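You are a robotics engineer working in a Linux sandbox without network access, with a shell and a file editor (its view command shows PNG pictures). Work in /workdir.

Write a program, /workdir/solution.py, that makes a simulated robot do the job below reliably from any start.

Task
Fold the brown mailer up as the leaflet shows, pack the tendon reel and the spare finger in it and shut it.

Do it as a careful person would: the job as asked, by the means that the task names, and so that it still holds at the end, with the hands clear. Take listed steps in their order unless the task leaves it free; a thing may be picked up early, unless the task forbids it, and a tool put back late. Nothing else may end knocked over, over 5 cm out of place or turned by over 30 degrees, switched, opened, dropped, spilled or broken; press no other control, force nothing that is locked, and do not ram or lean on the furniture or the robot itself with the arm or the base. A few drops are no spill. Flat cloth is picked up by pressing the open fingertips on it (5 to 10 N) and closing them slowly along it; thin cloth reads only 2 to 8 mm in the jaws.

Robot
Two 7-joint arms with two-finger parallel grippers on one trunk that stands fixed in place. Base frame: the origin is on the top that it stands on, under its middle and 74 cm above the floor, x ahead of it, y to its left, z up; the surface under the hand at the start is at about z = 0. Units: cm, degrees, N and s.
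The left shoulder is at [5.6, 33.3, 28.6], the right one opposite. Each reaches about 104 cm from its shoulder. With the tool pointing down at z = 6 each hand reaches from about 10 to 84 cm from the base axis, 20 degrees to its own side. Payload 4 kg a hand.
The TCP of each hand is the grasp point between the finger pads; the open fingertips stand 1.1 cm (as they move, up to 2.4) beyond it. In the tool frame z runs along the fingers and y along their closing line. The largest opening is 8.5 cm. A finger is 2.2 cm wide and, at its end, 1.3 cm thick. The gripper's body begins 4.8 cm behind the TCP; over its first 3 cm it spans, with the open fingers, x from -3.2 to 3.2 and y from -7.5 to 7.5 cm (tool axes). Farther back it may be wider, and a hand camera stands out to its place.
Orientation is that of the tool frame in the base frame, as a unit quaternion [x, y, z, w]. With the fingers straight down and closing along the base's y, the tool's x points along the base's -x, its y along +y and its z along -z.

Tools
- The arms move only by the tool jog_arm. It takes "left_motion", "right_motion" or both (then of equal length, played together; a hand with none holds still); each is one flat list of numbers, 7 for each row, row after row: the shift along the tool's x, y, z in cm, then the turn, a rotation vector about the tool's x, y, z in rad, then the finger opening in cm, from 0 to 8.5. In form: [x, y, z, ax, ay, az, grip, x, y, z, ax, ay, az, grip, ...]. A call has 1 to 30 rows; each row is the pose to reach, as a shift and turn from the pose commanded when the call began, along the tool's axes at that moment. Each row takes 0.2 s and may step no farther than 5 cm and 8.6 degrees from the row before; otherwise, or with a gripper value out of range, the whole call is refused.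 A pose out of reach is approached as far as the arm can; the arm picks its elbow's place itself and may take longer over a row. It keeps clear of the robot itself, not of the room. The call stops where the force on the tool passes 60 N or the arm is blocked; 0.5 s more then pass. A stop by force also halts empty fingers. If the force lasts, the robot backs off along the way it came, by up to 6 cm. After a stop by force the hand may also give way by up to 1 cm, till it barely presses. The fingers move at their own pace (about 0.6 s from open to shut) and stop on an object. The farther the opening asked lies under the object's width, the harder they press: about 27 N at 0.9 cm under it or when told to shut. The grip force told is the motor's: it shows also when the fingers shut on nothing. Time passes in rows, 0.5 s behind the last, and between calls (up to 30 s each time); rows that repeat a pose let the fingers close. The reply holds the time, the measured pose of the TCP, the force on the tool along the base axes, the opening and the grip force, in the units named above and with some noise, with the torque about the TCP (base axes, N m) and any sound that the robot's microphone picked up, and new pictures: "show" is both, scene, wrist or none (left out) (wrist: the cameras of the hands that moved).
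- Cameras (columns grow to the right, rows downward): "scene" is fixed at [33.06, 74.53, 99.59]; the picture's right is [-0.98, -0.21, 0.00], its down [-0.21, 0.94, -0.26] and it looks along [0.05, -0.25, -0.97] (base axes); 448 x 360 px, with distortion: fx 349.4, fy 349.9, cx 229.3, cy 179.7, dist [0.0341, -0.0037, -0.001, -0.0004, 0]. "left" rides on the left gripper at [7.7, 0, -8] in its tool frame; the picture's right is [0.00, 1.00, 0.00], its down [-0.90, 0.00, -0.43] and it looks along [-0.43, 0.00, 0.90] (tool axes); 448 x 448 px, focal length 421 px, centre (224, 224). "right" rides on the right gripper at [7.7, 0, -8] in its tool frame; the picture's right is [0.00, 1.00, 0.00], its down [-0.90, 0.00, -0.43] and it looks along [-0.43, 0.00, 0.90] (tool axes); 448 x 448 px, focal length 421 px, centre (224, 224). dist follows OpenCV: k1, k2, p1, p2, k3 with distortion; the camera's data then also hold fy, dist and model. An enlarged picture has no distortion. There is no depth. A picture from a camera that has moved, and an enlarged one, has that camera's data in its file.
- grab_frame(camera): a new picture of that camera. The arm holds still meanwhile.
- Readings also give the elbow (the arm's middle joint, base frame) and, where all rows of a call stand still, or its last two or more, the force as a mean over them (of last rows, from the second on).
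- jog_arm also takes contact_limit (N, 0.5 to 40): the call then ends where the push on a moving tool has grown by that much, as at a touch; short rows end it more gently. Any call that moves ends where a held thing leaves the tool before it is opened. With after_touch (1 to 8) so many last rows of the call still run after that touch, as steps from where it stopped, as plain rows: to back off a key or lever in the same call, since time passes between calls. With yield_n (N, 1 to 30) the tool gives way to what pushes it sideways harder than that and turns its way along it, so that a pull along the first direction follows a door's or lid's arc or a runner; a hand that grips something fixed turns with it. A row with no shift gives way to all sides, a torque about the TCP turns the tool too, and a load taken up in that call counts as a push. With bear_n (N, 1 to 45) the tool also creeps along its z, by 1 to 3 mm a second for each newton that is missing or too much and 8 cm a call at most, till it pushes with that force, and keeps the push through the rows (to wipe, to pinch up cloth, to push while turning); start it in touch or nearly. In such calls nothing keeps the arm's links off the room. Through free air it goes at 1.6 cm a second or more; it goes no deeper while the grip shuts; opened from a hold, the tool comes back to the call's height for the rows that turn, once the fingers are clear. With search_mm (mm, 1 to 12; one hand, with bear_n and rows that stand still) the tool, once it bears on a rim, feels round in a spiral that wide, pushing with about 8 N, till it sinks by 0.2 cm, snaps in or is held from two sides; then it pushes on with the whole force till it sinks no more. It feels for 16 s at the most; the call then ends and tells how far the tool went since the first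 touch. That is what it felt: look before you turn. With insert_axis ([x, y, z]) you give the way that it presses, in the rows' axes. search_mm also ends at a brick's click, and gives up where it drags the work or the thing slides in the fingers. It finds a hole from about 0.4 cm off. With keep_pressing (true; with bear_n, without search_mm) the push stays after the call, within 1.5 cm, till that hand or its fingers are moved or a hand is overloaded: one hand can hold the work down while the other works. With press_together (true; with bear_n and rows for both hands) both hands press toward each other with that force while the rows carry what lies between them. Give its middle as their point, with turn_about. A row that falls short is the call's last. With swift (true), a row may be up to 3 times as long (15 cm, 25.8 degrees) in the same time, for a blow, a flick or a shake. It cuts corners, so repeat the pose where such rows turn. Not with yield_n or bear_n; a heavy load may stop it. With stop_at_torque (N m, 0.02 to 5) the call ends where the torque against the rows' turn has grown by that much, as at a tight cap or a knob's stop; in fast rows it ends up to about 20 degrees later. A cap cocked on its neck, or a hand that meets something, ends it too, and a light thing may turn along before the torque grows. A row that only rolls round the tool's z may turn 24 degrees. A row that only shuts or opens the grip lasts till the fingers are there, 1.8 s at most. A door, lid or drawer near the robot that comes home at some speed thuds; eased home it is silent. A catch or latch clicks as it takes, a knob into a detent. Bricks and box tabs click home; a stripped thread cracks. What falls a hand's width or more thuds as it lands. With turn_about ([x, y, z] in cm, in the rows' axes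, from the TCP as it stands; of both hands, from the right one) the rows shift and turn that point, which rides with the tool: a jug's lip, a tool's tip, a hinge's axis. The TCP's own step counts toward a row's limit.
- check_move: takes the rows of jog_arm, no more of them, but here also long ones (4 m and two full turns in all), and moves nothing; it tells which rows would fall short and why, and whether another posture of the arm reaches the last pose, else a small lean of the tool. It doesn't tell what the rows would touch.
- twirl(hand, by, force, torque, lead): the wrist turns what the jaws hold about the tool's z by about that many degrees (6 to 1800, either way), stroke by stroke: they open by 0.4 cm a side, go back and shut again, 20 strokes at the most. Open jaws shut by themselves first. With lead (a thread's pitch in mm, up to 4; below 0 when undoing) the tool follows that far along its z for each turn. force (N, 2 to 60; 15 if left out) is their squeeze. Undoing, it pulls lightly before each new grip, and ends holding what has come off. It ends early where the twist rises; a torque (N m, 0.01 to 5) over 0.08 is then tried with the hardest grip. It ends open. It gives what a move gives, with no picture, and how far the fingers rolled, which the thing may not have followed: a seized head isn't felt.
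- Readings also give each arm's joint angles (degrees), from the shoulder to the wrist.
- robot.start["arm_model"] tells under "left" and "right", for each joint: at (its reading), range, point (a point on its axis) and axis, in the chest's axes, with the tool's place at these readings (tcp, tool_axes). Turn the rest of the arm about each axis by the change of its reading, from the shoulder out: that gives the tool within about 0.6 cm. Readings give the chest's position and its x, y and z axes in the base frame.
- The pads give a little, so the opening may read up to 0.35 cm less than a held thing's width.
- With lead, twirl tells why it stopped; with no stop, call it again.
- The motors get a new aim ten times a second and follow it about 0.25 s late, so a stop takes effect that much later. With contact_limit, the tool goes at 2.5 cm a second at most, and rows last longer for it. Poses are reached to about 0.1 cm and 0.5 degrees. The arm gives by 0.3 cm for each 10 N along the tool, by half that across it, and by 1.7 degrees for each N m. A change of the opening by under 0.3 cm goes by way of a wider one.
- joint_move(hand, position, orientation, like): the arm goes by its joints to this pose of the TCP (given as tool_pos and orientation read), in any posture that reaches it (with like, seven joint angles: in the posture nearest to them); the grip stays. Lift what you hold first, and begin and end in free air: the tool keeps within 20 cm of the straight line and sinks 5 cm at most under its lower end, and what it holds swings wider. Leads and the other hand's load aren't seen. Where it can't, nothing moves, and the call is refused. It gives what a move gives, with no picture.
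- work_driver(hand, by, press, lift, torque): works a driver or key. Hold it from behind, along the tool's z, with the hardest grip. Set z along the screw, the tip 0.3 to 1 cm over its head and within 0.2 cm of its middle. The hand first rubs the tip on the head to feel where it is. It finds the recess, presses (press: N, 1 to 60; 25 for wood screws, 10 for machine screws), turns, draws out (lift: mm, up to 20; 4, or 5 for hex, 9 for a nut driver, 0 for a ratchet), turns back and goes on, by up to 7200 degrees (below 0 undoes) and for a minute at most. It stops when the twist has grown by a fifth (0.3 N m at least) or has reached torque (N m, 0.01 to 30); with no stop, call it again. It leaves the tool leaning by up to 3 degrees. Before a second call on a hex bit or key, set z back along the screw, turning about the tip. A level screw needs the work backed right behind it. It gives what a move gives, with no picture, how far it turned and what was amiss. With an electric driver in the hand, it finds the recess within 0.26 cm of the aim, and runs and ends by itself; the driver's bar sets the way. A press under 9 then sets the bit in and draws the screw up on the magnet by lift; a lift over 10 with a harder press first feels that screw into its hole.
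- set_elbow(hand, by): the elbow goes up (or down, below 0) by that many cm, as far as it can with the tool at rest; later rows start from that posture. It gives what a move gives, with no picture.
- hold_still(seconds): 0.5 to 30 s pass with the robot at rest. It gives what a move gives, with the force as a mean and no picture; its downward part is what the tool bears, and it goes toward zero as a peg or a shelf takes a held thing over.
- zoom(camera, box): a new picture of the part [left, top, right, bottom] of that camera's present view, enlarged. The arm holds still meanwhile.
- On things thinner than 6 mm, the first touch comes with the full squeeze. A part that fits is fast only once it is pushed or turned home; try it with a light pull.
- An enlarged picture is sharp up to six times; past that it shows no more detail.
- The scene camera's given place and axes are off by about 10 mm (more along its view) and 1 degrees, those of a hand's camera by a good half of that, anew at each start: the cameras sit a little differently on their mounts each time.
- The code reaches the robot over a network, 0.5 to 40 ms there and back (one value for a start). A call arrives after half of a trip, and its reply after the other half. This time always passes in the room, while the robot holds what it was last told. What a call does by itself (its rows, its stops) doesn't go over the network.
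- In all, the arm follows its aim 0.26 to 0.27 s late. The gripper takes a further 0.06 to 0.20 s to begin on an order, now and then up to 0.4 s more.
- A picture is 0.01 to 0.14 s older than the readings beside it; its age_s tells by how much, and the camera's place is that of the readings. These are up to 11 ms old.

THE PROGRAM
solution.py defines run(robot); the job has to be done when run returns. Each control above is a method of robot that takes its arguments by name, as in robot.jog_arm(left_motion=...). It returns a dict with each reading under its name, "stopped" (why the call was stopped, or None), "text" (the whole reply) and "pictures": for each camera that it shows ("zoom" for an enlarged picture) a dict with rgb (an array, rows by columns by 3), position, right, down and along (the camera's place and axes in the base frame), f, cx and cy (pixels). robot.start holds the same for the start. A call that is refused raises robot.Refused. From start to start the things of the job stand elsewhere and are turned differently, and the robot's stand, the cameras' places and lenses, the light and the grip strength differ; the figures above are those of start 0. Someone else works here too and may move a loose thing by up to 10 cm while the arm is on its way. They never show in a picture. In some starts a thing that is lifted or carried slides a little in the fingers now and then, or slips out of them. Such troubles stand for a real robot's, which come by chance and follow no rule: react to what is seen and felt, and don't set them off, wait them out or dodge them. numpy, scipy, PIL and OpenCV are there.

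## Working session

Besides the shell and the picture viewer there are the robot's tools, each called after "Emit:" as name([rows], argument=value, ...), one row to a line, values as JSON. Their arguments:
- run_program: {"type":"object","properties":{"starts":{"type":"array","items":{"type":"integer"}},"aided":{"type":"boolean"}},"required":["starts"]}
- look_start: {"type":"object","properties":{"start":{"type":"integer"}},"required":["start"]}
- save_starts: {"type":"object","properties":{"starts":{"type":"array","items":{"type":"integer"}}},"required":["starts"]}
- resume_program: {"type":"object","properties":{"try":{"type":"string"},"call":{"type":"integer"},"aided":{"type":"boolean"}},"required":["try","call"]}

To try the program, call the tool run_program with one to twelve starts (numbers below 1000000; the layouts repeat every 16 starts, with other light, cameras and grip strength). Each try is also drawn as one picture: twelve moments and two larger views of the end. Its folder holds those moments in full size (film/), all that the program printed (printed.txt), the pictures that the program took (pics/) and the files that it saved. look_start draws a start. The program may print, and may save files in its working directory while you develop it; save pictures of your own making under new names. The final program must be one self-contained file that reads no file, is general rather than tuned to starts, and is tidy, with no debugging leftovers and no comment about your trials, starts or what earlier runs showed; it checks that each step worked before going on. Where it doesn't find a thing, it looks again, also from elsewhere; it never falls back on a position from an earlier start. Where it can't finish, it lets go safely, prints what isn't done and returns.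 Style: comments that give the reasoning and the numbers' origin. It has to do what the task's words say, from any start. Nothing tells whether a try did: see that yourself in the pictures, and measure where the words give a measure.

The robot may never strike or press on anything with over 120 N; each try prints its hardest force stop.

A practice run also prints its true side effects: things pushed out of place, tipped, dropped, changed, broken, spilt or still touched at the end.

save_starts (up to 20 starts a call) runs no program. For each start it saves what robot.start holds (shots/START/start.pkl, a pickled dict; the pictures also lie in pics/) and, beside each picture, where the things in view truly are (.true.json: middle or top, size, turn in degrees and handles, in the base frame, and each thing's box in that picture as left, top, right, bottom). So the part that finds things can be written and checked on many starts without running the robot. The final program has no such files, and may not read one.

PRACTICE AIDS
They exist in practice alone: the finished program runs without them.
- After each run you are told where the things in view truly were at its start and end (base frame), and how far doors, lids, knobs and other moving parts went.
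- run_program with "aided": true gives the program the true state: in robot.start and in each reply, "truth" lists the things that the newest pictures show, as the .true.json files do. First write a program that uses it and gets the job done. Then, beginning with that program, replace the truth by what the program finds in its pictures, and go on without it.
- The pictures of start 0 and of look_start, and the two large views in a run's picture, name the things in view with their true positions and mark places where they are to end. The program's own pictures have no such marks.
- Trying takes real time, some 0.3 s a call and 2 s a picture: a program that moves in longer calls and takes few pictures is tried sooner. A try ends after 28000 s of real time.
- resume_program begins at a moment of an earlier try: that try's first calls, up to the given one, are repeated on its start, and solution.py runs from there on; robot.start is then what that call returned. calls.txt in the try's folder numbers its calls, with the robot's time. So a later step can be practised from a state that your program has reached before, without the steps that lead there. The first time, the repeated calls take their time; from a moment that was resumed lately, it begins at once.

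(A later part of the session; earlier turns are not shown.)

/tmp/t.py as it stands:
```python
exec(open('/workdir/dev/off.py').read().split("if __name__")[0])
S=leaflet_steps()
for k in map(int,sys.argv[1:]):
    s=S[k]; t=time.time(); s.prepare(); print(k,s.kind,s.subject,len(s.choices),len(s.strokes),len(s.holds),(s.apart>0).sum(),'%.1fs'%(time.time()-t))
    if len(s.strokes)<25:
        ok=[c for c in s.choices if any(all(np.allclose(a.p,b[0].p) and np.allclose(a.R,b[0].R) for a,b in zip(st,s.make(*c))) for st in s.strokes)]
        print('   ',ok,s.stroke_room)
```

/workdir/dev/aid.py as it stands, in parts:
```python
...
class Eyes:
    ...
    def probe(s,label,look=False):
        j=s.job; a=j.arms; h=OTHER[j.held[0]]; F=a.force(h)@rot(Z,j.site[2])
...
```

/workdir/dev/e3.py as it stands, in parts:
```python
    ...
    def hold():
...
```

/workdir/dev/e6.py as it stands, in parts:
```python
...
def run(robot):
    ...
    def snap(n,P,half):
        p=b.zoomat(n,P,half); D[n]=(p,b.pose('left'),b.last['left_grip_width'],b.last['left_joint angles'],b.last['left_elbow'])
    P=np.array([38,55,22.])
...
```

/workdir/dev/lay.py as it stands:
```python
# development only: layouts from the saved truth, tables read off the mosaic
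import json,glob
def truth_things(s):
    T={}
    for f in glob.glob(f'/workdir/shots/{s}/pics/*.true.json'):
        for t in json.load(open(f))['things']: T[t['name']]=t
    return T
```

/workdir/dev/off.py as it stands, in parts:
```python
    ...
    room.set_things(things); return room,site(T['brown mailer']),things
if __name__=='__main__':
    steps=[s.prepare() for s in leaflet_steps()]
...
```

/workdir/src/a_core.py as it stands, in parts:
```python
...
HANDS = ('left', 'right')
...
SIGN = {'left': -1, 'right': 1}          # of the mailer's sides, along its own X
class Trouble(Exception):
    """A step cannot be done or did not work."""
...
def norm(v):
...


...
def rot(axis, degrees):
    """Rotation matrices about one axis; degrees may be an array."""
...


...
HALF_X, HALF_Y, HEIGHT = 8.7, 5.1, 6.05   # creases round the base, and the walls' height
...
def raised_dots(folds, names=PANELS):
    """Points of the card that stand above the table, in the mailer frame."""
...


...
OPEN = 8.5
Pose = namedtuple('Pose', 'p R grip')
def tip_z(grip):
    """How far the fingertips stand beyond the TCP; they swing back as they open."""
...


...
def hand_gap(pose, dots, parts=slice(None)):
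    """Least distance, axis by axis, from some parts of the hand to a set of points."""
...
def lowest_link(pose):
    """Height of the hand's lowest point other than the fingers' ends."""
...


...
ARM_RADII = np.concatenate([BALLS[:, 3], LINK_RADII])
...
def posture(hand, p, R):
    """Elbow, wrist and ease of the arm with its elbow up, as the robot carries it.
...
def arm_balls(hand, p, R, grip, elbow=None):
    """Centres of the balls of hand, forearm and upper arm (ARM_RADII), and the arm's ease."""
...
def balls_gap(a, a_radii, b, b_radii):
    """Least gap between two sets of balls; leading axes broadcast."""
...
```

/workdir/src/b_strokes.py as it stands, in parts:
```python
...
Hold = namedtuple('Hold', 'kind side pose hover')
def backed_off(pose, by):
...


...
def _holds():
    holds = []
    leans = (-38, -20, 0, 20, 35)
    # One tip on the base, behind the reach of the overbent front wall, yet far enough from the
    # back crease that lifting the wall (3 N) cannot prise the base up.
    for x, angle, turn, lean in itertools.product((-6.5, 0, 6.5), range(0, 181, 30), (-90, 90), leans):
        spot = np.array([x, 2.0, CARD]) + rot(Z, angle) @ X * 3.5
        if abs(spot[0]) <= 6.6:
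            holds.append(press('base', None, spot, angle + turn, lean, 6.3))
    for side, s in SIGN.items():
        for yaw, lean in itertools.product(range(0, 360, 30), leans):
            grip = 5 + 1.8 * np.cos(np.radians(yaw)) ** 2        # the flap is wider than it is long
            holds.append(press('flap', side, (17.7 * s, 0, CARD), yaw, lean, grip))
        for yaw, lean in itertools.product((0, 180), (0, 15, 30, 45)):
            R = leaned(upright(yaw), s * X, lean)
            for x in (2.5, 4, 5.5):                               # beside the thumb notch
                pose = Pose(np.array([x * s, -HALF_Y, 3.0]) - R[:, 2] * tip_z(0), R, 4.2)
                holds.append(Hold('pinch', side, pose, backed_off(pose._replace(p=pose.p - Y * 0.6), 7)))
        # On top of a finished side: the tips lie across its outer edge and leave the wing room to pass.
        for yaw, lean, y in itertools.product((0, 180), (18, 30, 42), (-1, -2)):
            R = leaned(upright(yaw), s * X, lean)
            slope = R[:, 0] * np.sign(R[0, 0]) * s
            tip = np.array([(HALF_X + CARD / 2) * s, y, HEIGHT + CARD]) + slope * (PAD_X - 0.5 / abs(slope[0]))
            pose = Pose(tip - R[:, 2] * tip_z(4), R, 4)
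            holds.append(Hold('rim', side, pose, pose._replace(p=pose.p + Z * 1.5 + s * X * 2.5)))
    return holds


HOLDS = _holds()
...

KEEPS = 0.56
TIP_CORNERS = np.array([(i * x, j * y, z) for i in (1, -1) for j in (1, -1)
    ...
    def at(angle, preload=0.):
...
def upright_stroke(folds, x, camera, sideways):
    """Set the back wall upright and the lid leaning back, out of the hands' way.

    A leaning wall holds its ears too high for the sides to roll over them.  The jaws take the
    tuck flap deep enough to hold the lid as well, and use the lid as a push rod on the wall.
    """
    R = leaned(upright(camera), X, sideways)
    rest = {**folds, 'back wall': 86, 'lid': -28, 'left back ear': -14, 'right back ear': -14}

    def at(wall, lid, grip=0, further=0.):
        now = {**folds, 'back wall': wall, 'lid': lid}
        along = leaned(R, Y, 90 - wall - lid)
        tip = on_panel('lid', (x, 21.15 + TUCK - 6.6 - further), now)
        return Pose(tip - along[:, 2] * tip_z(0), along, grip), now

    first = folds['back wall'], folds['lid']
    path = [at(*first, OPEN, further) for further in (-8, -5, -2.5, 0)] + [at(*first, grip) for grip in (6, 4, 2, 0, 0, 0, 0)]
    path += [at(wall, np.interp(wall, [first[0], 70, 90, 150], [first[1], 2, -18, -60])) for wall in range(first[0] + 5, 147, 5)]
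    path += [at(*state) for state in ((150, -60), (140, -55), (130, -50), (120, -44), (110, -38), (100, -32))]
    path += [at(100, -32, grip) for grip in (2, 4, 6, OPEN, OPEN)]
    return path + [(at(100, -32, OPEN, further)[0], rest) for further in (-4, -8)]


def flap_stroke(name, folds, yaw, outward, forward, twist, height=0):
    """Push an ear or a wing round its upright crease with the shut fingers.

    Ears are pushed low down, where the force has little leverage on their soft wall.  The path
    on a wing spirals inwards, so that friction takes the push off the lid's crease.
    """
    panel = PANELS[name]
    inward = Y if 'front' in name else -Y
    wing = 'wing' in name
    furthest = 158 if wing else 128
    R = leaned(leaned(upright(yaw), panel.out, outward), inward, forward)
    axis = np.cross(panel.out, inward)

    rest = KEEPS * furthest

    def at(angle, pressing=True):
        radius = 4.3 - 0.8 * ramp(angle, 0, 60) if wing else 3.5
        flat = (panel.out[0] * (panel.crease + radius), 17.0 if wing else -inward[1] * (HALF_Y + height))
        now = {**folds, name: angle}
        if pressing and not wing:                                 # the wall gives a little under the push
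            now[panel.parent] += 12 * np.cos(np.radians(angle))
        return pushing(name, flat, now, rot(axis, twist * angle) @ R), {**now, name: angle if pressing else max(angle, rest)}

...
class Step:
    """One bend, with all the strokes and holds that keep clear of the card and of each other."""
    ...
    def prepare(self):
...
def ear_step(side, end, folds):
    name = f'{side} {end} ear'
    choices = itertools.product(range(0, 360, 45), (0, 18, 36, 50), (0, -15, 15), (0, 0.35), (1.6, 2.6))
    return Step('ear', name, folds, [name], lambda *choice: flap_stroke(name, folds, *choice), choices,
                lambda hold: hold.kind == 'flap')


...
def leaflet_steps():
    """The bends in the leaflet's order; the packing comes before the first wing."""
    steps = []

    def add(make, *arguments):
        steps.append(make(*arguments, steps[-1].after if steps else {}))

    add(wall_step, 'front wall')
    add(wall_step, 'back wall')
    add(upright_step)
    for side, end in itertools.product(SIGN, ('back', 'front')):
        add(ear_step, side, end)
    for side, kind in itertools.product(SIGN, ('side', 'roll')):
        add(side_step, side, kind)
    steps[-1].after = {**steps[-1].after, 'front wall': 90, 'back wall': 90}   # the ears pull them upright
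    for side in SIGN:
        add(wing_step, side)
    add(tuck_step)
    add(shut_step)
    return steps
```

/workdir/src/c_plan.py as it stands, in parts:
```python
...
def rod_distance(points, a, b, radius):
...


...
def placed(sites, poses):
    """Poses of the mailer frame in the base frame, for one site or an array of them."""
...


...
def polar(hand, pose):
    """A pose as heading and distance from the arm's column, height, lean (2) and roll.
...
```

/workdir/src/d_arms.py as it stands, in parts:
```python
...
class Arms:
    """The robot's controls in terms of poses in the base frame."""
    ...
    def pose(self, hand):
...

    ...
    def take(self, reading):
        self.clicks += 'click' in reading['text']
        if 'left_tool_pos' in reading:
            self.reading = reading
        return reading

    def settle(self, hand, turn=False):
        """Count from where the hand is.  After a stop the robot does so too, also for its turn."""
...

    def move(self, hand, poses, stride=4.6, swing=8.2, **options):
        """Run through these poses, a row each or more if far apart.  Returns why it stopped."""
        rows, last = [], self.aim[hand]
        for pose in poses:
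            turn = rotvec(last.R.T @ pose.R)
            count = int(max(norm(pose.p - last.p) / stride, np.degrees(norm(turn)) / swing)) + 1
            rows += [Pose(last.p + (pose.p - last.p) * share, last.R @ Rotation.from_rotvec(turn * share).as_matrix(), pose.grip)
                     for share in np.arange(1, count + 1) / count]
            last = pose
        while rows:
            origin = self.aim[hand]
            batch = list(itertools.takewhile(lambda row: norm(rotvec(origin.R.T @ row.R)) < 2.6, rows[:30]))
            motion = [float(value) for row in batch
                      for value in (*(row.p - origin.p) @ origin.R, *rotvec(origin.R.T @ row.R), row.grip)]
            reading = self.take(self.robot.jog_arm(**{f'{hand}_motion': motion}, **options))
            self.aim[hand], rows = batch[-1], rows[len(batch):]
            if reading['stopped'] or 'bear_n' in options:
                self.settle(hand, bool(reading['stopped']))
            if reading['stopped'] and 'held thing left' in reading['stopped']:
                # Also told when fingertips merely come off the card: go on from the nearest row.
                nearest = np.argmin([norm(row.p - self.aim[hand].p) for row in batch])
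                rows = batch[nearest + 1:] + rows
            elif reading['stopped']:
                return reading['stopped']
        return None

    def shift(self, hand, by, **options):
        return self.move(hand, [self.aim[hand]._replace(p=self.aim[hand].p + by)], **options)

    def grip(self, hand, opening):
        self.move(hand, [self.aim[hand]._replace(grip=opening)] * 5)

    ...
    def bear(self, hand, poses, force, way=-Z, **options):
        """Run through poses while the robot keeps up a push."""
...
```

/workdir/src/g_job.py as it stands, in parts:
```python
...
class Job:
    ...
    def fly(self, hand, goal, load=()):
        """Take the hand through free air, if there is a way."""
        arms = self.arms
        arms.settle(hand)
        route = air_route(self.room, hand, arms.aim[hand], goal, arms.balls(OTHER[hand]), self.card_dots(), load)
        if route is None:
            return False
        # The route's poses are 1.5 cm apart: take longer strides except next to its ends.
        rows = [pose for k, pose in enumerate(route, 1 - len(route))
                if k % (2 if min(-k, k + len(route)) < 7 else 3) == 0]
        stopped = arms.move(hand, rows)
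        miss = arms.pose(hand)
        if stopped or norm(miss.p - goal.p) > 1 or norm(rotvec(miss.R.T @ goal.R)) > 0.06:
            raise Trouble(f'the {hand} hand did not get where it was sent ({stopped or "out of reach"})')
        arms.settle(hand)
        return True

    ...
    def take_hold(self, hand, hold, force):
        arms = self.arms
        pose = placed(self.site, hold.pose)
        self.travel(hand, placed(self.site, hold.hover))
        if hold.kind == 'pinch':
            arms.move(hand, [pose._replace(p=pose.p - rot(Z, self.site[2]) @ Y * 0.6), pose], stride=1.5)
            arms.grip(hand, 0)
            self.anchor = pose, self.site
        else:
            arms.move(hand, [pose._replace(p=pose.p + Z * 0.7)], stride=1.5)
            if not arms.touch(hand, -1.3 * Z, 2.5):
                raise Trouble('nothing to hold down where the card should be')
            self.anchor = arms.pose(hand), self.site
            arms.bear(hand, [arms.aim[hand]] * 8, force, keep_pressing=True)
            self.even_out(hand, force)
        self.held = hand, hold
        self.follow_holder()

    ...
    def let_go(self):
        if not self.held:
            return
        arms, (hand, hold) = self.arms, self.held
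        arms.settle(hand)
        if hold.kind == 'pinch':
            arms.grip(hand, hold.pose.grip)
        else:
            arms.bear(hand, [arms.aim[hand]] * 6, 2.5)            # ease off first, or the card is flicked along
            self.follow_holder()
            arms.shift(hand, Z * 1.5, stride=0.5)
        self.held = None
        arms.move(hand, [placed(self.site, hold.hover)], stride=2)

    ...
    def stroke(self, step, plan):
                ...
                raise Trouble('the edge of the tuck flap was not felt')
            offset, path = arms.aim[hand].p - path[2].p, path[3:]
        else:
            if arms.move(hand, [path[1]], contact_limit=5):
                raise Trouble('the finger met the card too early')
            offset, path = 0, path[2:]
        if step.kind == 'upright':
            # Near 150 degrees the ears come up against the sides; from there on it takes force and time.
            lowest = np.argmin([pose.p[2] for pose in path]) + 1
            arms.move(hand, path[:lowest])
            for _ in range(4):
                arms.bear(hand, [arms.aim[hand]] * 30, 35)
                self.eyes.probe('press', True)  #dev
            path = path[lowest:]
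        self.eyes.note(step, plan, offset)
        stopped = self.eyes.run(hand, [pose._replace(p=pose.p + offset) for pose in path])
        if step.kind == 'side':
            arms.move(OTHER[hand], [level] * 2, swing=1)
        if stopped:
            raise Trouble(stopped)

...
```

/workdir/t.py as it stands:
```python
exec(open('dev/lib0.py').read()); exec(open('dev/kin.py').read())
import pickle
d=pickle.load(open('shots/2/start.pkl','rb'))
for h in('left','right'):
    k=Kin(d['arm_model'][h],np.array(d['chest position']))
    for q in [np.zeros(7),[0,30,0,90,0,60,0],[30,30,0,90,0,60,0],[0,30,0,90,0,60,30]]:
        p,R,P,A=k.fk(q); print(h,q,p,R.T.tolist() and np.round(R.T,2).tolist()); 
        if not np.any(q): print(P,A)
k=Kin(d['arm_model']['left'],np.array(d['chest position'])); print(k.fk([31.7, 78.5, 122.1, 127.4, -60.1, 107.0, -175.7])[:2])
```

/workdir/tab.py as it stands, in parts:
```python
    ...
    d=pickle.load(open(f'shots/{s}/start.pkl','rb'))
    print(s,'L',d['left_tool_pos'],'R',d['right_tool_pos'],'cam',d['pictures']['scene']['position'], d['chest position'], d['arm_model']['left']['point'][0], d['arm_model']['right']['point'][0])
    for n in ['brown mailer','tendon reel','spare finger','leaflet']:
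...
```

Emit:
run_program(starts=[2], aided=true)

```text
start 2: the program ran to its end; ended at 10 s after 260 calls; force stops 0; side effects: none; picture: runs/044_start2/film.png
truly, at the start (base frame, cm): brown mailer middle [27.5, 43.4, 0.1], turned -108.0 degrees; tendon reel middle [49.2, 59.3, 0.9], turned 172.0 degrees; brown mailer inside top [27.9, 43.3, 0.3], turned -108.0 degrees; spare finger middle [38.3, 64.7, 1.0], turned -44.0 degrees; brown mailer back wall middle [35.3, 40.9, 0.1], turned to -0.0 degrees (shut 90.0, open 0.0); leaflet middle [57.6, 15.3, 13.3], turned -138.0 degrees; brown mailer left back ear middle [38.4, 51.0, 0.1], turned to 0.0 degrees (shut 90.0, open 0.0); brown mailer lid middle [42.9, 38.4, 0.1], turned to -0.0 degrees (shut 90.0, open 0.0); brown mailer left lid wing middle [46.0, 47.8, 0.1], turned to 0.0 degrees (shut 90.0, open 0.0); brown mailer left outer wall middle [31.2, 54.6, 0.1], turned to -0.0 degrees (shut 90.0, open 0.0); brown mailer left wall top middle [32.2, 57.7, 0.1], turned to -0.0 degrees (shut 90.0, open 0.0); brown mailer tuck flap middle [50.2, 36.0, 0.1], turned to -0.0 degrees (shut 90.0, open 0.0); brown mailer right back ear middle [31.8, 30.8, 0.1], turned to 0.0 degrees (shut 90.0, open 0.0); brown mailer right lid wing middle [39.8, 28.9, 0.1], turned to 0.0 degrees (shut 90.0, open 0.0); brown mailer left inner wall middle [33.2, 60.8, 0.1], turned to -0.0 degrees (shut 90.0, open 0.0); brown mailer front wall middle [19.8, 45.9, 0.1], turned to 0.0 degrees (shut 90.0, open 0.0)
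truly, at the end (base frame, cm): brown mailer middle [27.5, 43.4, 0.1], turned -108.0 degrees; tendon reel middle [49.2, 59.3, 0.9], turned 172.0 degrees; brown mailer inside top [27.9, 43.3, 0.3], turned -108.0 degrees; spare finger middle [38.3, 64.7, 1.0], turned -44.0 degrees; brown mailer back wall middle [35.3, 40.9, 0.1], turned to -0.0 degrees (shut 90.0, open 0.0); leaflet middle [57.6, 15.3, 13.3], turned -138.0 degrees; brown mailer left back ear middle [38.4, 51.0, 0.1], turned to 0.0 degrees (shut 90.0, open 0.0); brown mailer lid middle [42.9, 38.4, 0.1], turned to -0.0 degrees (shut 90.0, open 0.0); brown mailer left lid wing middle [46.0, 47.8, 0.1], turned to 0.0 degrees (shut 90.0, open 0.0); brown mailer left outer wall middle [31.2, 54.6, 0.1], turned to -0.0 degrees (shut 90.0, open 0.0); brown mailer left wall top middle [32.2, 57.7, 0.1], turned to -0.0 degrees (shut 90.0, open 0.0); brown mailer tuck flap middle [50.2, 36.0, 0.1], turned to -0.0 degrees (shut 90.0, open 0.0); brown mailer right back ear middle [31.8, 30.8, 0.1], turned to 0.0 degrees (shut 90.0, open 0.0); brown mailer right lid wing middle [39.8, 28.9, 0.1], turned to 0.0 degrees (shut 90.0, open 0.0); brown mailer left inner wall middle [33.2, 60.8, 0.1], turned to -0.0 degrees (shut 90.0, open 0.0); brown mailer front wall middle [19.8, 45.9, 0.1], turned to 0.0 degrees (shut 90.0, open 0.0)
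truly, parts that move: brown mailer back wall turns from 90 (shut) to 0 (open) degrees: -0 at the start, -0 to -0 on the way, -0 at the end; brown mailer left back ear turns from 90 (shut) to 0 (open) degrees: 0 at the start, 0 to 0 on the way, 0 at the end; brown mailer lid turns from 90 (shut) to 0 (open) degrees: -0 at the start, -0 to -0 on the way, -0 at the end; brown mailer left lid wing turns from 90 (shut) to 0 (open) degrees: 0 at the start, 0 to 0 on the way, 0 at the end; brown mailer left outer wall turns from 90 (shut) to 0 (open) degrees: -0 at the start, -0 to -0 on the way, -0 at the end; brown mailer left wall top turns from 90 (shut) to 0 (open) degrees: -0 at the start, -0 to -0 on the way, -0 at the end; brown mailer tuck flap turns from 90 (shut) to 0 (open) degrees: -0 at the start, -0 to -0 on the way, -0 at the end; brown mailer right back ear turns from 90 (shut) to 0 (open) degrees: 0 at the start, 0 to 0 on the way, 0 at the end
6], 'yaw': -108.0}, {'name': 'spare finger', 'centre': [38.3, 64.7, 1.0], 'size': [11.5, 1.8, 1.9], 'yaw': -44.0, 'tilt': 0, 'foot_top_z': [0.0, 1.9]}, {'name': 'brown mailer back wall', 'centre': [35.3, 40.9, 0.1], 'moves': 'turns', 'axis': [-0.31, -0.95, 0.0], 'pivot': [32.4, 41.8, 0.1], 'now': -0.0, 'shut_open': [90.0, 0.0]}, {'name': 'leaflet', 'centre': [57.6, 15.3, 13.3], 'size': [42.0, 19.3, 26.5], 'yaw': -138.0, 'tilt': 0, 'foot_top_z': [0.0, 26.5]}, {'name': 'brown mailer left back ear', 'centre': [38.4, 51.0, 0.1], 'handles': [[38.6, 52.8, 0.1]], 'moves': 'turns', 'axis': [0.95, -0.31, 0.0], 'pivot': [37.9, 48.8, 0.1], 'now': 0.0, 'shut_open': [90.0, 0.0]}, {'name': 'brown mailer lid', 'centre': [42.9, 38.4, 0.1], 'moves': 'turns', 'axis': [-0.31, -0.95, 0.0], 'pivot': [38.1, 39.9, 0.1], 'now': -0.0, 'shut_open':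 [90.0, 0.0]}, {'name': 'brown mailer left lid wing', 'centre': [46.0, 47.8, 0.1], 'handles': [[47.6, 49.6, 0.1]], 'moves': 'turns', 'axis': [0.95, -0.31, 0.0], 'pivot': [45.2, 45.8, 0.1], 'now': 0.0, 'shut_open': [90.0, 0.0]}, {'name': 'brown mailer left outer wall', 'centre': [31.2, 54.6, 0.1], 'moves': 'turns', 'axis': [0.95, -0.31, 0.0], 'pivot': [30.2, 51.7, 0.1], 'now': -0.0, 'shut_open': [90.0, 0.0]}, {'name': 'brown mailer left wall top', 'centre': [32.2, 57.7, 0.1], 'moves': 'turns', 'axis': [0.95, -0.31, 0.0], 'pivot': [32.1, 57.4, 0.1], 'now': -0.0, 'shut_open': [90.0, 0.0]}, {'name': 'brown mailer tuck flap', 'centre': [50.2, 36.0, 0.1], 'handles': [[52.0, 35.4, 0.1]], 'moves': 'turns', 'axis': [-0.31, -0.95, 0.0], 'pivot': [47.6, 36.8, 0.1], 'now': -0.0, 'shut_open': [90.0, 0.0]}, {'name': 'brown mailer right back ear', 'centre': [31.8, 30.8, 0.1], 'handles': [[30.9, 29.3, 0.1]], 'moves': 'turns', 'axis': [-0.95, 0.31, 0.0], 'pivot': [32.7, 32.8, 0.1], 'now': 0.0, 'shut_open': [90.0, 0.0]}, {'name': 'brown mailer right lid wing', 'centre': [39.8, 28.9, 0.1], 'handles': [[40.1, 26.5, 0.1]], 'moves': 'turns', 'axis': [-0.95, 0.31, 0.0], 'pivot': [40.4, 31.1, 0.1], 'now': 0.0, 'shut_open': [90.0, 0.0]}, {'name': 'brown mailer left inner wall', 'centre': [33.2, 60.8, 0.1], 'handles': [[33.9, 62.9, 0.1]], 'moves': 'turns', 'axis': [0.95, -0.31, 0.0], 'pivot': [32.3, 58.0, 0.1], 'now': -0.0, 'shut_open': [90.0, 0.0]}, {'name': 'brown mailer front wall', 'centre': [19.8, 45.9, 0.1], 'moves': 'turns', 'axis': [0.31, 0.95, 0.0], 'pivot': [22.7, 45.0, 0.1], 'now': 0.0, 'shut_open': [90.0, 0.0]}], 'pictures': {}}
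260 246.97398829460144
```

```bash
cd /workdir; cat > /tmp/t3.py <<'E'
exec(open('/workdir/dev/off.py').read().split("if __name__")[0])
import re,collections
out,st=pickle.load(open('/workdir/runs/044_start2/checks.pkl','rb'))
print(st['left_tool_pos'],st['left_elbow'],st['right_tool_pos'])
print(collections.Counter(re.sub(r'[\d.]+','#',t)[:120] for _,_,t in out).most_common(8))
print([t for _,_,t in out if 'body' in t][0][:900])
E
python /tmp/t3.py
```

```text
[37.88, 45.03, 33.34] [9.53, 33.49, 70.85] [37.59, 1.95, 31.73]
[('every row is in reach', 111), ('right hand would fall short: row #, #, #, #, #, #, #, #, #, #, #, #, #, #, #, #, #, #, #, #, #, #, #, #, #, #, # (row #:', 30), ("right hand would fall short: row #, #, #, #, #, #, #, #, #, #, # (row #: the arm would meet the robot's body; short by #", 6), ("right hand would fall short: row #, #, #, #, #, #, # (row #: the arm would meet the robot's body; short by # cm and # de", 6), ("right hand would fall short: row #, #, #, #, # (row #: the arm would meet the robot's body; short by # cm and # degrees;", 5), ("right hand would fall short: row #, #, #, #, #, #, #, #, #, #, #, #, #, #, #, # (row #: the arm would meet the robot's b", 5), ("right hand would fall short: row #, #, #, #, #, #, #, # (row #: the arm would meet the robot's body; short by # cm and #", 5), ("right hand would fall short: row #, #, #, #, #, #, #, #, #, # (row #: the arm would meet the robot's body; short by # cm", 5)]
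right hand would fall short: row 26, 27, 28, 29, 30 (row 26: the arm would meet the robot's body; short by 0.5 cm and 1.0 degrees; no clear posture reaches the last pose from here; it does with the tool turned by [11.0, 8.0, -6.0] degrees about the base axes)
```

```bash
cd /workdir; cat >> /tmp/t3.py <<'E'
L=arm_balls('left',np.array(st['left_tool_pos']),Rotation.from_quat(st['left_orientation']).as_matrix(),8.5,np.array(st['left_elbow']))[0]
ok=[];bad=[];why=collections.Counter()
for p,R,t in out:
    m=re.search(r'\(row (\d+): ([^;]*);',t); k=int(m[1])-1 if m else 30
    why[m[2] if m else 'ok']+=1
    ok+=[(p[i],R[i]) for i in range(4,k)]
    if m and 'body' in m[2] and k>4: bad.append((p[k],R[k]))
print(why)
def feats(S):
    p=np.array([s[0] for s in S]); R=np.array([s[1] for s in S]); b=arm_balls('right',p,R,np.full(len(p),4))[0]
    left=np.minimum(balls_gap(b,ARM_RADII,L,ARM_RADII),(rod_distance(b,(6,33,-10),(6,33,28.6),4.7)-ARM_RADII).min(-1))
    return p,R,b,left
po,Ro,bo,lo=feats(ok); pb,Rb,bb,lb=feats(bad)
print('ok left gap pct',np.percentile(lo,[0,.5,2,5])); print('bad left gap',np.sort(lb).round(0))
import matplotlib; matplotlib.use('Agg'); import matplotlib.pyplot as plt
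fig,ax=plt.subplots(1,3,figsize=(18,7))
def rz(b): return norm(b[...,:2])-ARM_RADII,b[...,2]
r,z=rz(bo); ax[0].plot(r.ravel(),z.ravel(),'.',c='0.7',ms=1)
far=lb>7; r,z=rz(bb[far]); i=r.argmin(1); ax[0].scatter(r[np.arange(len(i)),i],z[np.arange(len(i)),i],c=i,cmap='tab20'); ax[0].set_xlim(-6,25)
ax[1].plot(bo[:,:21,0].ravel(),bo[:,:21,1].ravel(),'.',c='0.7',ms=1); q=bb[far][np.arange(len(i)),i]; ax[1].scatter(q[:,0],q[:,1],c=q[:,2]); ax[1].axis([-30,30,-30,30])
e=posture('right',po,Ro)[0]; ax[2].plot(e[:,0],e[:,1],'.',c='0.7',ms=1); e=posture('right',pb[far],Rb[far])[0]; ax[2].plot(e[:,0],e[:,1],'r.')
plt.savefig('/workdir/v/body.png',dpi=70); print(collections.Counter(i))
E
python /tmp/t3.py | tail -8
```

```text
[37.88, 45.03, 33.34] [9.53, 33.49, 70.85] [37.59, 1.95, 31.73]
[('every row is in reach', 111), ('right hand would fall short: row #, #, #, #, #, #, #, #, #, #, #, #, #, #, #, #, #, #, #, #, #, #, #, #, #, #, # (row #:', 30), ("right hand would fall short: row #, #, #, #, #, #, #, #, #, #, # (row #: the arm would meet the robot's body; short by #", 6), ("right hand would fall short: row #, #, #, #, #, #, # (row #: the arm would meet the robot's body; short by # cm and # de", 6), ("right hand would fall short: row #, #, #, #, # (row #: the arm would meet the robot's body; short by # cm and # degrees;", 5), ("right hand would fall short: row #, #, #, #, #, #, #, #, #, #, #, #, #, #, #, # (row #: the arm would meet the robot's b", 5), ("right hand would fall short: row #, #, #, #, #, #, #, # (row #: the arm would meet the robot's body; short by # cm and #", 5), ("right hand would fall short: row #, #, #, #, #, #, #, #, #, # (row #: the arm would meet the robot's body; short by # cm", 5)]
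right hand would fall short: row 26, 27, 28, 29, 30 (row 26: the arm would meet the robot's body; short by 0.5 cm and 1.0 degrees; no clear posture reaches the last pose from here; it does with the tool turned by [11.0, 8.0, -6.0] degrees about the base axes)
Counter({'ok': 111, 'joint 6, 7 at its end (1 is at the shoulder)': 69, "the arm would meet the robot's body": 61, 'the arm would meet the other arm': 11, 'joint 7 at its end (1 is at the shoulder)': 8})
ok left gap pct [-1.4 -0.   2.4  5. ]
bad left gap [-1. -1. -1. -1. -0.  1.  2.  4.  6.  8.  9. 11. 11. 12. 12. 13. 13. 13. 14. 14. 14. 14. 14. 14. 14. 15. 15. 16. 16. 16. 16. 17. 17. 17. 17. 17. 18. 19. 19. 19. 19. 20. 20. 20. 20. 21. 21. 21. 22.
 22. 22. 22. 23. 23. 24. 24. 25. 26. 28. 29. 30.]Traceback (most recent call last):
  File "/tmp/t3.py", line 21, in <module>
    import matplotlib; matplotlib.use('Agg'); import matplotlib.pyplot as plt
    ^^^^^^^^^^^^^^^^^
ModuleNotFoundError: No module named 'matplotlib'
```

```bash
cd /workdir; python - <<'E'
s=open('/tmp/t3.py').read()
s=s[:s.index('import matplotlib')]+'''
far=lb>7
r=norm(bb[far][...,:2])-ARM_RADII; i=r.argmin(1); q=bb[far][np.arange(len(i)),i]
for j in np.argsort(q[:,2]): print(i[j],q[j],'%.1f'%r[j,i[j]],end=' | ')
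print()
ro=norm(bo[...,:2])-ARM_RADII
for z in range(0,70,5):
    m=(bo[...,2]>=z)&(bo[...,2]<z+5); print(z,'%.1f'%ro[m].min(),bo[m][ro[m].argmin()],end=' | ')
print()
for p,R,t in [o for o in out if 'joint' in o[2]][:12]:
    m=re.search(r'\\(row (\\d+): ([^;]*);',t); k=int(m[1])-1; print(k,polar('right',Pose(p[k],R[k],0)),'%.1f'%posture('right',p[k],R[k])[2],t[-150:])
'''
s=s.replace("print(collections.Counter(re.sub","#").replace("print([t for","#").replace("print('ok left","#")
open('/tmp/t3.py','w').write(s)
E
python /tmp/t3.py
```

```text
[37.88, 45.03, 33.34] [9.53, 33.49, 70.85] [37.59, 1.95, 31.73]
Counter({'ok': 111, 'joint 6, 7 at its end (1 is at the shoulder)': 69, "the arm would meet the robot's body": 61, 'the arm would meet the other arm': 11, 'joint 7 at its end (1 is at the shoulder)': 8})
7 [-0.1  3.4 14.8] 1.0 | 10 [ 0.8  1.5 16. ] -1.0 | 5 [ 1.1  3.2 17.7] 1.2 | 7 [ 1.1  1.3 22.7] -0.7 | 10 [-0.6 -1.2 23.9] -1.2 | 9 [ 3.8 -0.5 24.1] -1.2 | 11 [ 0.9  0.8 24.1] -1.7 | 10 [ 0.5 -0.2 26.7] -2.0 | 8 [ 0.3 -1.  29.4] -2.4 | 9 [ 3.5  0.4 30. ] -1.5 | 9 [ 0.6  0.5 30.3] -4.2 | 15 [ 0.3 -0.2 31.1] -5.6 | 9 [ 0.8 -1.9 31.9] -3.0 | 9 [ 4.1  0.2 35.3] -0.9 | 11 [ 0.2 -0.6 35.7] -2.2 | 9 [-0.9  0.7 36.5] -3.9 | 14 [-1.3 -1.2 37.2] -3.1 | 15 [ 2.8 -0.5 37.8] -3.1 | 11 [ 0.5 -0.2 38.2] -2.4 | 9 [ 1.8 -0.9 38.6] -3.0 | 9 [ 2.2  2.1 38.7] -2.0 | 13 [-0.2 -2.3 38.9] -2.2 | 14 [ 0.5  0.1 39.8] -4.3 | 11 [-1.8 -0.4 41.3] -1.0 | 12 [-1.1 -1.4 42.4] -1.1 | 14 [ 1.   1.1 42.8] -3.4 | 15 [ 0.3 -2.3 43.3] -3.7 | 15 [ 1.5 -1.4 45.1] -4.0 | 19 [ 3.   1.5 45.2] -2.0 | 14 [-2.   2.1 45.7] -2.0 | 14 [-1.4 -0.6 46.6] -3.4 | 20 [-1.1  0.7 46.9] -4.0 | 19 [ 0.5 -0.9 47.2] -4.3 | 18 [-1.5  1.1 48.5] -3.4 | 20 [-4.4 -2.7 49.3] -0.2 | 14 [-2.1 -2.6 49.7] -1.6 | 25 [-10.5 -10.7  49.8]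 9.7 | 20 [-3.2  0.2 51. ] -2.0 | 15 [ 3.5  1.  52.2] -2.4 | 19 [-5.9 -2.9 52.2] 1.3 | 14 [-1.5  0.1 52.8] -3.4 | 16 [-3.9 -0.1 52.9] -1.4 | 20 [ 0.6  0.4 54. ] -4.6 | 16 [-6.4 -2.5 54.8] 1.5 | 17 [-5.8  0.1 55. ] 0.5 | 16 [-2.5 -1.5 55.2] -2.3 | 18 [-4.6 -2.4 55.6] -0.1 | 20 [-3.8  1.5 57.4] -1.2 | 19 [-7.5 -3.7 59.7] 3.1 | 17 [-11.3 -10.6  59.9] 10.2 | 18 [-11.9  -9.2  61.2] 9.8 | 19 [-7.3 -3.4 62. ] 2.8 | 
0 4.8 [3.6 4.9 2.7] | 5 5.0 [0.6 6.3 8. ] | 10 0.9 [ 2.  -2.8 14.2] | 15 -0.4 [ 1.3 -1.8 18.6] | 20 -1.7 [ 0.3 -0.8 24. ] | 25 -1.5 [-0.   1.4 28.8] | 30 -4.6 [ 1.4 -0.2 31.1] | 35 -3.6 [ 0.6 -1.2 37.2] | 40 -3.8 [-0.3 -2.1 43. ] | 45 -5.6 [ 0.4 -0.1 45. ] | 50 -5.3 [-0.5  0.4 51.1] | 55 -4.7 [ 0.5  0.3 55.8] | 60 -5.0 [ 0.3 -0.1 60.1] | 65 5.4 [ 4.8 -9.6 65. ] | 
3 [ 47.9  29.7  20.4  16.7  25.5 -52.3] 9.6 , 10, 11, 12 (row 4: joint 6, 7 at its end (1 is at the shoulder); short by 0.9 cm and 57.0 degrees; another posture of the arm reaches the last pose)
3 [ 47.9  44.4  24.9 -12.    3.3 -72.9] 15.8 , 28, 29, 30 (row 4: joint 6, 7 at its end (1 is at the shoulder); short by 0.2 cm and 47.0 degrees; another posture of the arm reaches the last pose)
3 [ 47.9  47.9  11.   20.4   1.9 -84.2] 13.3 , 28, 29, 30 (row 4: joint 6, 7 at its end (1 is at the shoulder); short by 0.8 cm and 48.0 degrees; another posture of the arm reaches the last pose)
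3 [ 47.9  41.3   3.5  -0.5  35.8 -51.5] 12.8 , 5, 6, 7, 8 (row 4: joint 6, 7 at its end (1 is at the shoulder); short by 1.7 cm and 75.0 degrees; another posture of the arm reaches the last pose)
3 [ 47.9  46.7  19.2 -16.1  21.5 -59.7] 13.2 , 28, 29, 30 (row 4: joint 6, 7 at its end (1 is at the shoulder); short by 0.6 cm and 71.0 degrees; another posture of the arm reaches the last pose)
3 [ 47.9  41.5   6.9  16.5 -17.  -87.8] 9.8 , 28, 29, 30 (row 4: joint 6, 7 at its end (1 is at the shoulder); short by 0.7 cm and 35.0 degrees; another posture of the arm reaches the last pose)
3 [ 47.9  38.    5.5   7.6 -18.2 -56.6] 4.2  27, 28, 29, 30 (row 4: joint 7 at its end (1 is at the shoulder); short by 1.3 cm and 56.0 degrees; another posture of the arm reaches the last pose)
2 [ 47.9  35.6  25.2   8.6   6.  -50.8] 12.4 rt: row 3, 4 (row 3: joint 6, 7 at its end (1 is at the shoulder); short by 0.9 cm and 63.0 degrees; another posture of the arm reaches the last pose)
2 [ 47.9  41.2  19.6  21.9 -10.5 -53.1] 14.1 , 24, 25, 26 (row 3: joint 6, 7 at its end (1 is at the shoulder); short by 0.9 cm and 64.0 degrees; another posture of the arm reaches the last pose)
3 [  47.9   38.6   12.2   28.5   -6.2 -100.3] 15.2 , 28, 29, 30 (row 4: joint 6, 7 at its end (1 is at the shoulder); short by 0.3 cm and 21.0 degrees; another posture of the arm reaches the last pose)
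2 [ 47.9  42.5  17.8   7.   -0.1 -50.3] 15.7 , 20, 21, 22 (row 3: joint 6, 7 at its end (1 is at the shoulder); short by 1.1 cm and 68.0 degrees; another posture of the arm reaches the last pose)
3 [ 47.9  40.7  13.4   8.7 -19.  -95.9] 9.0 , 28, 29, 30 (row 4: joint 6, 7 at its end (1 is at the shoulder); short by 0.4 cm and 19.0 degrees; another posture of the arm reaches the last pose)
```

```bash
cd /workdir; cat > dev/m6.py <<'E'
def run(robot):
    arms=Arms(robot); r=robot.start
    for h in HANDS:
        P=arms.pose(h); print(h,P.p,r[h+'_joint angles'],r[h+'_elbow'],posture(h,P.p,P.R))
    print(r['text'][:600])
E
./build dev/m6.py; tail -4 runs/043_start2/calls.txt
```

```text
112 293.9 s jog_arm
113 293.9 s zoom
114 299.5 s jog_arm
115 299.6 s zoom
```

Emit:
resume_program(try="043_start2", call=114, aided=true)

```text
start 2: the program ran to its end; ended at 299 s after 0 calls; force stops 0; side effects: wh mailer right back ear is still touched; wh mailer left inner is still touched; picture: runs/045_start2/film.png
truly, at the start (base frame, cm): brown mailer middle [27.5, 43.4, 0.1], turned -108.0 degrees; tendon reel middle [49.2, 59.3, 0.9], turned 172.0 degrees; brown mailer inside top [27.9, 43.3, 0.3], turned -108.0 degrees; spare finger middle [38.3, 64.7, 1.0], turned -44.0 degrees; brown mailer back wall middle [35.3, 40.9, 0.1], turned to -0.0 degrees (shut 90.0, open 0.0); leaflet middle [57.6, 15.3, 13.3], turned -138.0 degrees; brown mailer left back ear middle [38.4, 51.0, 0.1], turned to 0.0 degrees (shut 90.0, open 0.0); brown mailer lid middle [42.9, 38.4, 0.1], turned to -0.0 degrees (shut 90.0, open 0.0); brown mailer left lid wing middle [46.0, 47.8, 0.1], turned to 0.0 degrees (shut 90.0, open 0.0); brown mailer left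 outer wall middle [31.2, 54.6, 0.1], turned to -0.0 degrees (shut 90.0, open 0.0); brown mailer left wall top middle [32.2, 57.7, 0.1], turned to -0.0 degrees (shut 90.0, open 0.0); brown mailer tuck flap middle [50.2, 36.0, 0.1], turned to -0.0 degrees (shut 90.0, open 0.0); brown mailer right back ear middle [31.8, 30.8, 0.1], turned to 0.0 degrees (shut 90.0, open 0.0); brown mailer right lid wing middle [39.8, 28.9, 0.1], turned to 0.0 degrees (shut 90.0, open 0.0); brown mailer left inner wall middle [33.2, 60.8, 0.1], turned to -0.0 degrees (shut 90.0, open 0.0); brown mailer front wall middle [19.8, 45.9, 0.1], turned to 0.0 degrees (shut 90.0, open 0.0)
truly, at the end (base frame, cm): brown mailer middle [32.9, 35.7, 0.1], turned -133.0 degrees; tendon reel middle [49.2, 59.3, 0.9], turned 172.0 degrees; brown mailer inside top [33.2, 35.4, 0.3], turned -133.0 degrees; spare finger middle [38.3, 64.7, 1.0], turned -44.0 degrees; brown mailer left inner wall middle [45.4, 49.0, 0.1], turned to 1.4 degrees (shut 90.0, open 0.0); brown mailer right back ear middle [29.7, 24.1, 3.0], turned to -11.5 degrees (shut 90.0, open 0.0); brown mailer left outer wall middle [40.9, 44.3, 0.1], turned to 0.0 degrees (shut 90.0, open 0.0); brown mailer right lid wing middle [32.5, 22.5, 9.8], turned to 0.0 degrees (shut 90.0, open 0.0); brown mailer right outer wall middle [24.9, 27.1, 0.2], turned to 0.3 degrees (shut 90.0, open 0.0); brown mailer right wall top middle [22.6, 24.7, 0.2], turned to -0.2 degrees (shut 90.0, open 0.0); brown mailer left front ear middle [36.3, 45.5, 3.5], turned to 62.6 degrees (shut 90.0, open 0.0); brown mailer left back ear middle [41.6, 40.4, 3.0], turned to 64.5 degrees (shut 90.0, open 0.0); brown mailer right inner wall middle [20.4, 22.4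, 0.2], turned to 0.2 degrees (shut 90.0, open 0.0); brown mailer back wall middle [36.7, 32.2, 3.2], turned to 89.0 degrees (shut 90.0, open 0.0); brown mailer right front ear middle [21.1, 32.1, 2.8], turned to -1.0 degrees (shut 90.0, open 0.0); brown mailer lid middle [39.2, 29.8, 9.8], turned to -42.9 degrees (shut 90.0, open 0.0)
truly, parts that move: brown mailer back wall turns from 90 (shut) to 0 (open) degrees: -0 at the start, -0 to 141.7 on the way, 89 at the end; brown mailer left back ear turns from 90 (shut) to 0 (open) degrees: 0 at the start, -80.3 to 64.7 on the way, 64.5 at the end; brown mailer lid turns from 90 (shut) to 0 (open) degrees: -0 at the start, -80.7 to 18.5 on the way, -42.9 at the end; brown mailer left lid wing turns from 90 (shut) to 0 (open) degrees: 0 at the start, 0 to 0.1 on the way, 0.1 at the end; brown mailer left outer wall turns from 90 (shut) to 0 (open) degrees: -0 at the start, -0.1 to 0.5 on the way, 0 at the end; brown mailer left wall top turns from 90 (shut) to 0 (open) degrees: -0 at the start, -1.3 to 1.1 on the way, -1.3 at the end; brown mailer tuck flap turns from 90 (shut) to 0 (open) degrees: -0 at the start, -1.7 to 4.1 on the way, 0.5 at the end; brown mailer right back ear turns from 90 (shut) to 0 (open) degrees: 0 at the start, -80.3 to 0.1 on the way, -11.5 at the end
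left [44.79 49.41  1.66] [-9.3, 41.4, 18.3, 112.6, -22.3, 28.7, -8.5] [33.42, 38.21, 59.85] (array([31.44, 43.14, 60.53]), array([44.83, 48.47, 32.6 ]), np.float64(4.254636581429445))
right [29.68 20.92  3.33] [104.0, 53.8, 36.0, 109.2, -50.8, -3.2, 156.4] [-1.9, 0.07, 53.16] (array([11.29, -1.79, 56.31]), array([13.34, 10.3 , 27.37]), np.float64(1.8063339439793453))
t: 299.4
left_tool_pos: [44.79, 49.41, 1.66]
left_orientation: [0.901, 0.434, 0.006, -0.014]
left_wrist_force: [-1.3, 4.6, 35.3]
left_still pressing with: 36
left_wrist_torque: [0.14, 0.53, -0.59]
left_grip_width: 7.25
left_gripper_force: 16.1
left_joint angles: [-9.3, 41.4, 18.3, 112.6, -22.3, 28.7, -8.5]
left_elbow: [33.42, 38.21, 59.85]
right_tool_pos: [29.68, 20.92, 3.33]
right_orientation: [-0.101, 0.937, 0.151, 0.298]
right_wrist_force: [-0.4, -1.9, -0.1]
right_wrist_torque: [-0.01, 0.01, -0.02]
right_grip_width: 0.01
right_gripper_force: 23.4
right_joint angles: [104.0, 53.8, 36.0, 109.
```

```bash
cd /workdir
python - <<'E'
s=open('src/b_strokes.py').read()
s=s.replace("rest = {**folds, 'back wall': 86, 'lid': -28, 'left back ear': -14, 'right back ear': -14}",
 "rest = {**folds, 'back wall': 88, 'lid': -43, 'left back ear': -46, 'right back ear': -46}")
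s=s.replace("""    path += [at(wall, np.interp(wall, [first[0], 70, 90, 150], [first[1], 2, -18, -60])) for wall in range(first[0] + 5, 147, 5)]
    path += [at(*state) for state in ((150, -60), (140, -55), (130, -50), (120, -44), (110, -38), (100, -32))]
    path += [at(100, -32, grip) for grip in (2, 4, 6, OPEN, OPEN)]
    return path + [(at(100, -32, OPEN, further)[0], rest) for further in (-4, -8)]
""","""    path += [at(wall, np.interp(wall, [first[0], 70, 90, 150], [first[1], 2, -18, -60])) for wall in range(first[0] + 5, 147, 5)]
    path += [at(*state) for state in ((150, -60), (165, -75), (150, -66), (138, -60), (126, -54), (114, -48), (106, -45))]
    path += [at(106, -45, grip) for grip in (2, 4, 6, OPEN, OPEN)]
    return path + [(at(106, -45, OPEN, further)[0], rest) for further in (-4, -8)]
""")
s=s.replace("""pose = Pose(np.array([x * s, -HALF_Y, 3.0]) - R[:, 2] * tip_z(0), R, 4.2)
                holds.append(Hold('pinch', side, pose, backed_off(pose._replace(p=pose.p - Y * 0.6), 7)))""",
"""pose = Pose(np.array([x * s, -HALF_Y, 3.0]) - R[:, 2] * tip_z(0), R, 0)
                holds.append(Hold('pinch', side, pose, backed_off(Pose(pose.p - Y * 1.0, R, 5.6), 7)))""")
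s=s.replace("""        if pressing and not wing:                                 # the wall gives a little under the push
            now[panel.parent] += 12 * np.cos(np.radians(angle))
""","""        if pressing and 'back' in name:                           # the free wall gives a little under the push
            now['back wall'] += 8 * np.cos(np.radians(angle))
""")
s=s.replace("""    return Step('ear', name, folds, [name], lambda *choice: flap_stroke(name, folds, *choice), choices,
                lambda hold: hold.kind == 'flap')""","""    return Step('ear', name, folds, [name], lambda *choice: flap_stroke(name, folds, *choice), choices,
                lambda hold: hold.kind == 'pinch')""")
s=s.replace("""    for side, end in itertools.product(SIGN, ('back', 'front')):
        add(ear_step, side, end)
    for side, kind in itertools.product(SIGN, ('side', 'roll')):
        add(side_step, side, kind)
    steps[-1].after = {**steps[-1].after, 'front wall': 90, 'back wall': 90}   # the ears pull them upright
""","""    steps[-1].after = {**steps[-1].after, 'front wall': 90}       # from here on it is held upright
    for side, end in itertools.product(SIGN, ('back', 'front')):
        add(ear_step, side, end)
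    for side, kind in itertools.product(('right', 'left'), ('side', 'roll')):
        add(side_step, side, kind)
""")
s=s.replace("KEEPS = 0.56","KEEPS = 0.5").replace("furthest = 158 if wing else 128","furthest = 158 if wing else 140")
open('src/b_strokes.py','w').write(s)

s=open('src/g_job.py').read()
s=s.replace("""            arms.move(hand, [pose._replace(p=pose.p - rot(Z, self.site[2]) @ Y * 0.6), pose], stride=1.5)
            arms.grip(hand, 0)
""","""            astride = backed_off(placed(self.site, hold.hover), -7)
            if arms.move(hand, [astride], contact_limit=5):
                raise Trouble('a finger met the front wall from above')
            arms.move(hand, [pose._replace(grip=3.5)] + [pose] * 5)
""").replace("            arms.grip(hand, hold.pose.grip)\n","            arms.move(hand, [arms.aim[hand]._replace(grip=3.5)] * 3 + [backed_off(placed(self.site, hold.hover), -7)] * 2)\n")
s=s.replace("""            lowest = np.argmin([pose.p[2] for pose in path]) + 1
            arms.move(hand, path[:lowest])
            for _ in range(4):
                arms.bear(hand, [arms.aim[hand]] * 30, 35)
                self.eyes.probe('press', True)  #dev
            path = path[lowest:]
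""","""            lowest = np.argmin([pose.p[2] for pose in path])
            arms.move(hand, path[:lowest])
            arms.bear(hand, [arms.aim[hand]] * 60, 35)
            self.eyes.probe('press', True)  #dev
            path = path[lowest:]
""")
s=s.replace("""        arms.settle(hand)
        return True
""","""        arms.raise_elbow(hand)
        arms.settle(hand)
        return True
""")
open('src/g_job.py','w').write(s)

s=open('src/d_arms.py').read()
s=s.replace("""            if reading['stopped'] or 'bear_n' in options:
                self.settle(hand, bool(reading['stopped']))
""","""            if reading['stopped']:
                self.settle(hand, True)
            elif 'bear_n' in options:
                # The robot has crept on by itself, and its aim lies ahead by what the arm gives.
                way = origin.R @ options['insert_axis']
                give = options['bear_n'] * (0.015 + 0.015 * (way @ origin.R[:, 2]) ** 2)
                crept = way * ((self.pose(hand).p - batch[-1].p) @ way + give)
                self.aim[hand], *rows = [row._replace(p=row.p + crept) for row in [batch[-1]] + rows]
""")
s=s.replace("""    def shift(self""","""    def raise_elbow(self, hand):
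        \"\"\"The elbow drifts sideways over long ways; the planner counts on its being up.\"\"\"
        pose = self.pose(hand)
        if norm(posture(hand, pose.p, pose.R)[0] - self.reading[f'{hand}_elbow']) > 6:
            self.take(self.robot.set_elbow(hand=hand, by=6))
            print('   elbow', hand, posture(hand, pose.p, pose.R)[0], self.reading[f'{hand}_elbow'])  #dev

    def shift(self""")
open('src/d_arms.py','w').write(s)
E
python /tmp/t.py 2 3 4 5 7 8 9 10 | cut -c1-300
```

```text
2 upright back wall 18 18 26 464 1.0s
    [(-4, 0, 0), (-4, 0, -12), (-4, 0, 12), (-4, 180, 0), (-4, 180, -12), (-4, 180, 12), (0, 0, 0), (0, 0, -12), (0, 0, 12), (0, 180, 0), (0, 180, -12), (0, 180, 12), (4, 0, 0), (4, 0, -12), (4, 0, 12), (4, 180, 0), (4, 180, -12), (4, 180, 12)] [0.6 0.6 0.6 0.6 0.6 0.6 0.6 0.6 0.6 0.6 0.6 0.6 0.6 0.Traceback (most recent call last):
  File "/tmp/t.py", line 4, in <module>
    s=S[k]; t=time.time(); s.prepare(); print(k,s.kind,s.subject,len(s.choices),len(s.strokes),len(s.holds),(s.apart>0).sum(),'%.1fs'%(time.time()-t))
                           ~~~~~~~~~^^
  File "<string>", line 678, in prepare
  File "<string>", line 631, in stacked
TypeError: Pose.__new__() missing 3 required positional arguments: 'p', 'R', and 'grip'
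```

```bash
cd /workdir; cat > /tmp/t4.py <<'E'
exec(open('/workdir/dev/off.py').read().split("if __name__")[0])
S=leaflet_steps(); s=S[int(sys.argv[1])]
try: s.prepare()
except TypeError: pass
print(len(s.strokes),len(getattr(s,'holds',[])))
d=raised_dots(s.before)
for h in HOLDS:
    if h.kind=='pinch' and h.side=='right': print(h.pose.p,h.pose.R[:,0],'%.2f %.2f %.2f'%(hand_gap(h.pose,d,slice(2,None)),hand_gap(h.hover,d),lowest_link(h.pose)))
E
python /tmp/t4.py 3 | head -14
```

```text
1 0
[ 2.5 -5.1  5.4] [1. 0. 0.] 0.13 3.00 6.30
[ 4.  -5.1  5.4] [1. 0. 0.] 0.13 3.00 6.30
[ 5.5 -5.1  5.4] [1. 0. 0.] 0.13 3.00 6.30
[ 3.1 -5.1  5.3] [ 1.   0.  -0.3] 0.10 3.00 5.68
[ 4.6 -5.1  5.3] [ 1.   0.  -0.3] 0.10 3.00 5.68
[ 6.1 -5.1  5.3] [ 1.   0.  -0.3] 0.10 3.00 5.68
[ 3.7 -5.1  5.1] [ 0.9  0.  -0.5] 0.10 2.16 4.88
[ 5.2 -5.1  5.1] [ 0.9  0.  -0.5] 0.05 2.28 4.88
[ 6.7 -5.1  5.1] [ 0.9  0.  -0.5] 0.10 2.33 4.88
[ 4.2 -5.1  4.7] [ 0.7  0.  -0.7] -0.00 1.80 2.86
[ 5.7 -5.1  4.7] [ 0.7  0.  -0.7] -0.00 1.80 2.86
[ 7.2 -5.1  4.7] [ 0.7  0.  -0.7] 0.00 1.80 2.86
[ 2.5 -5.1  5.4] [-1.  0.  0.] 0.13 3.00 6.30
```

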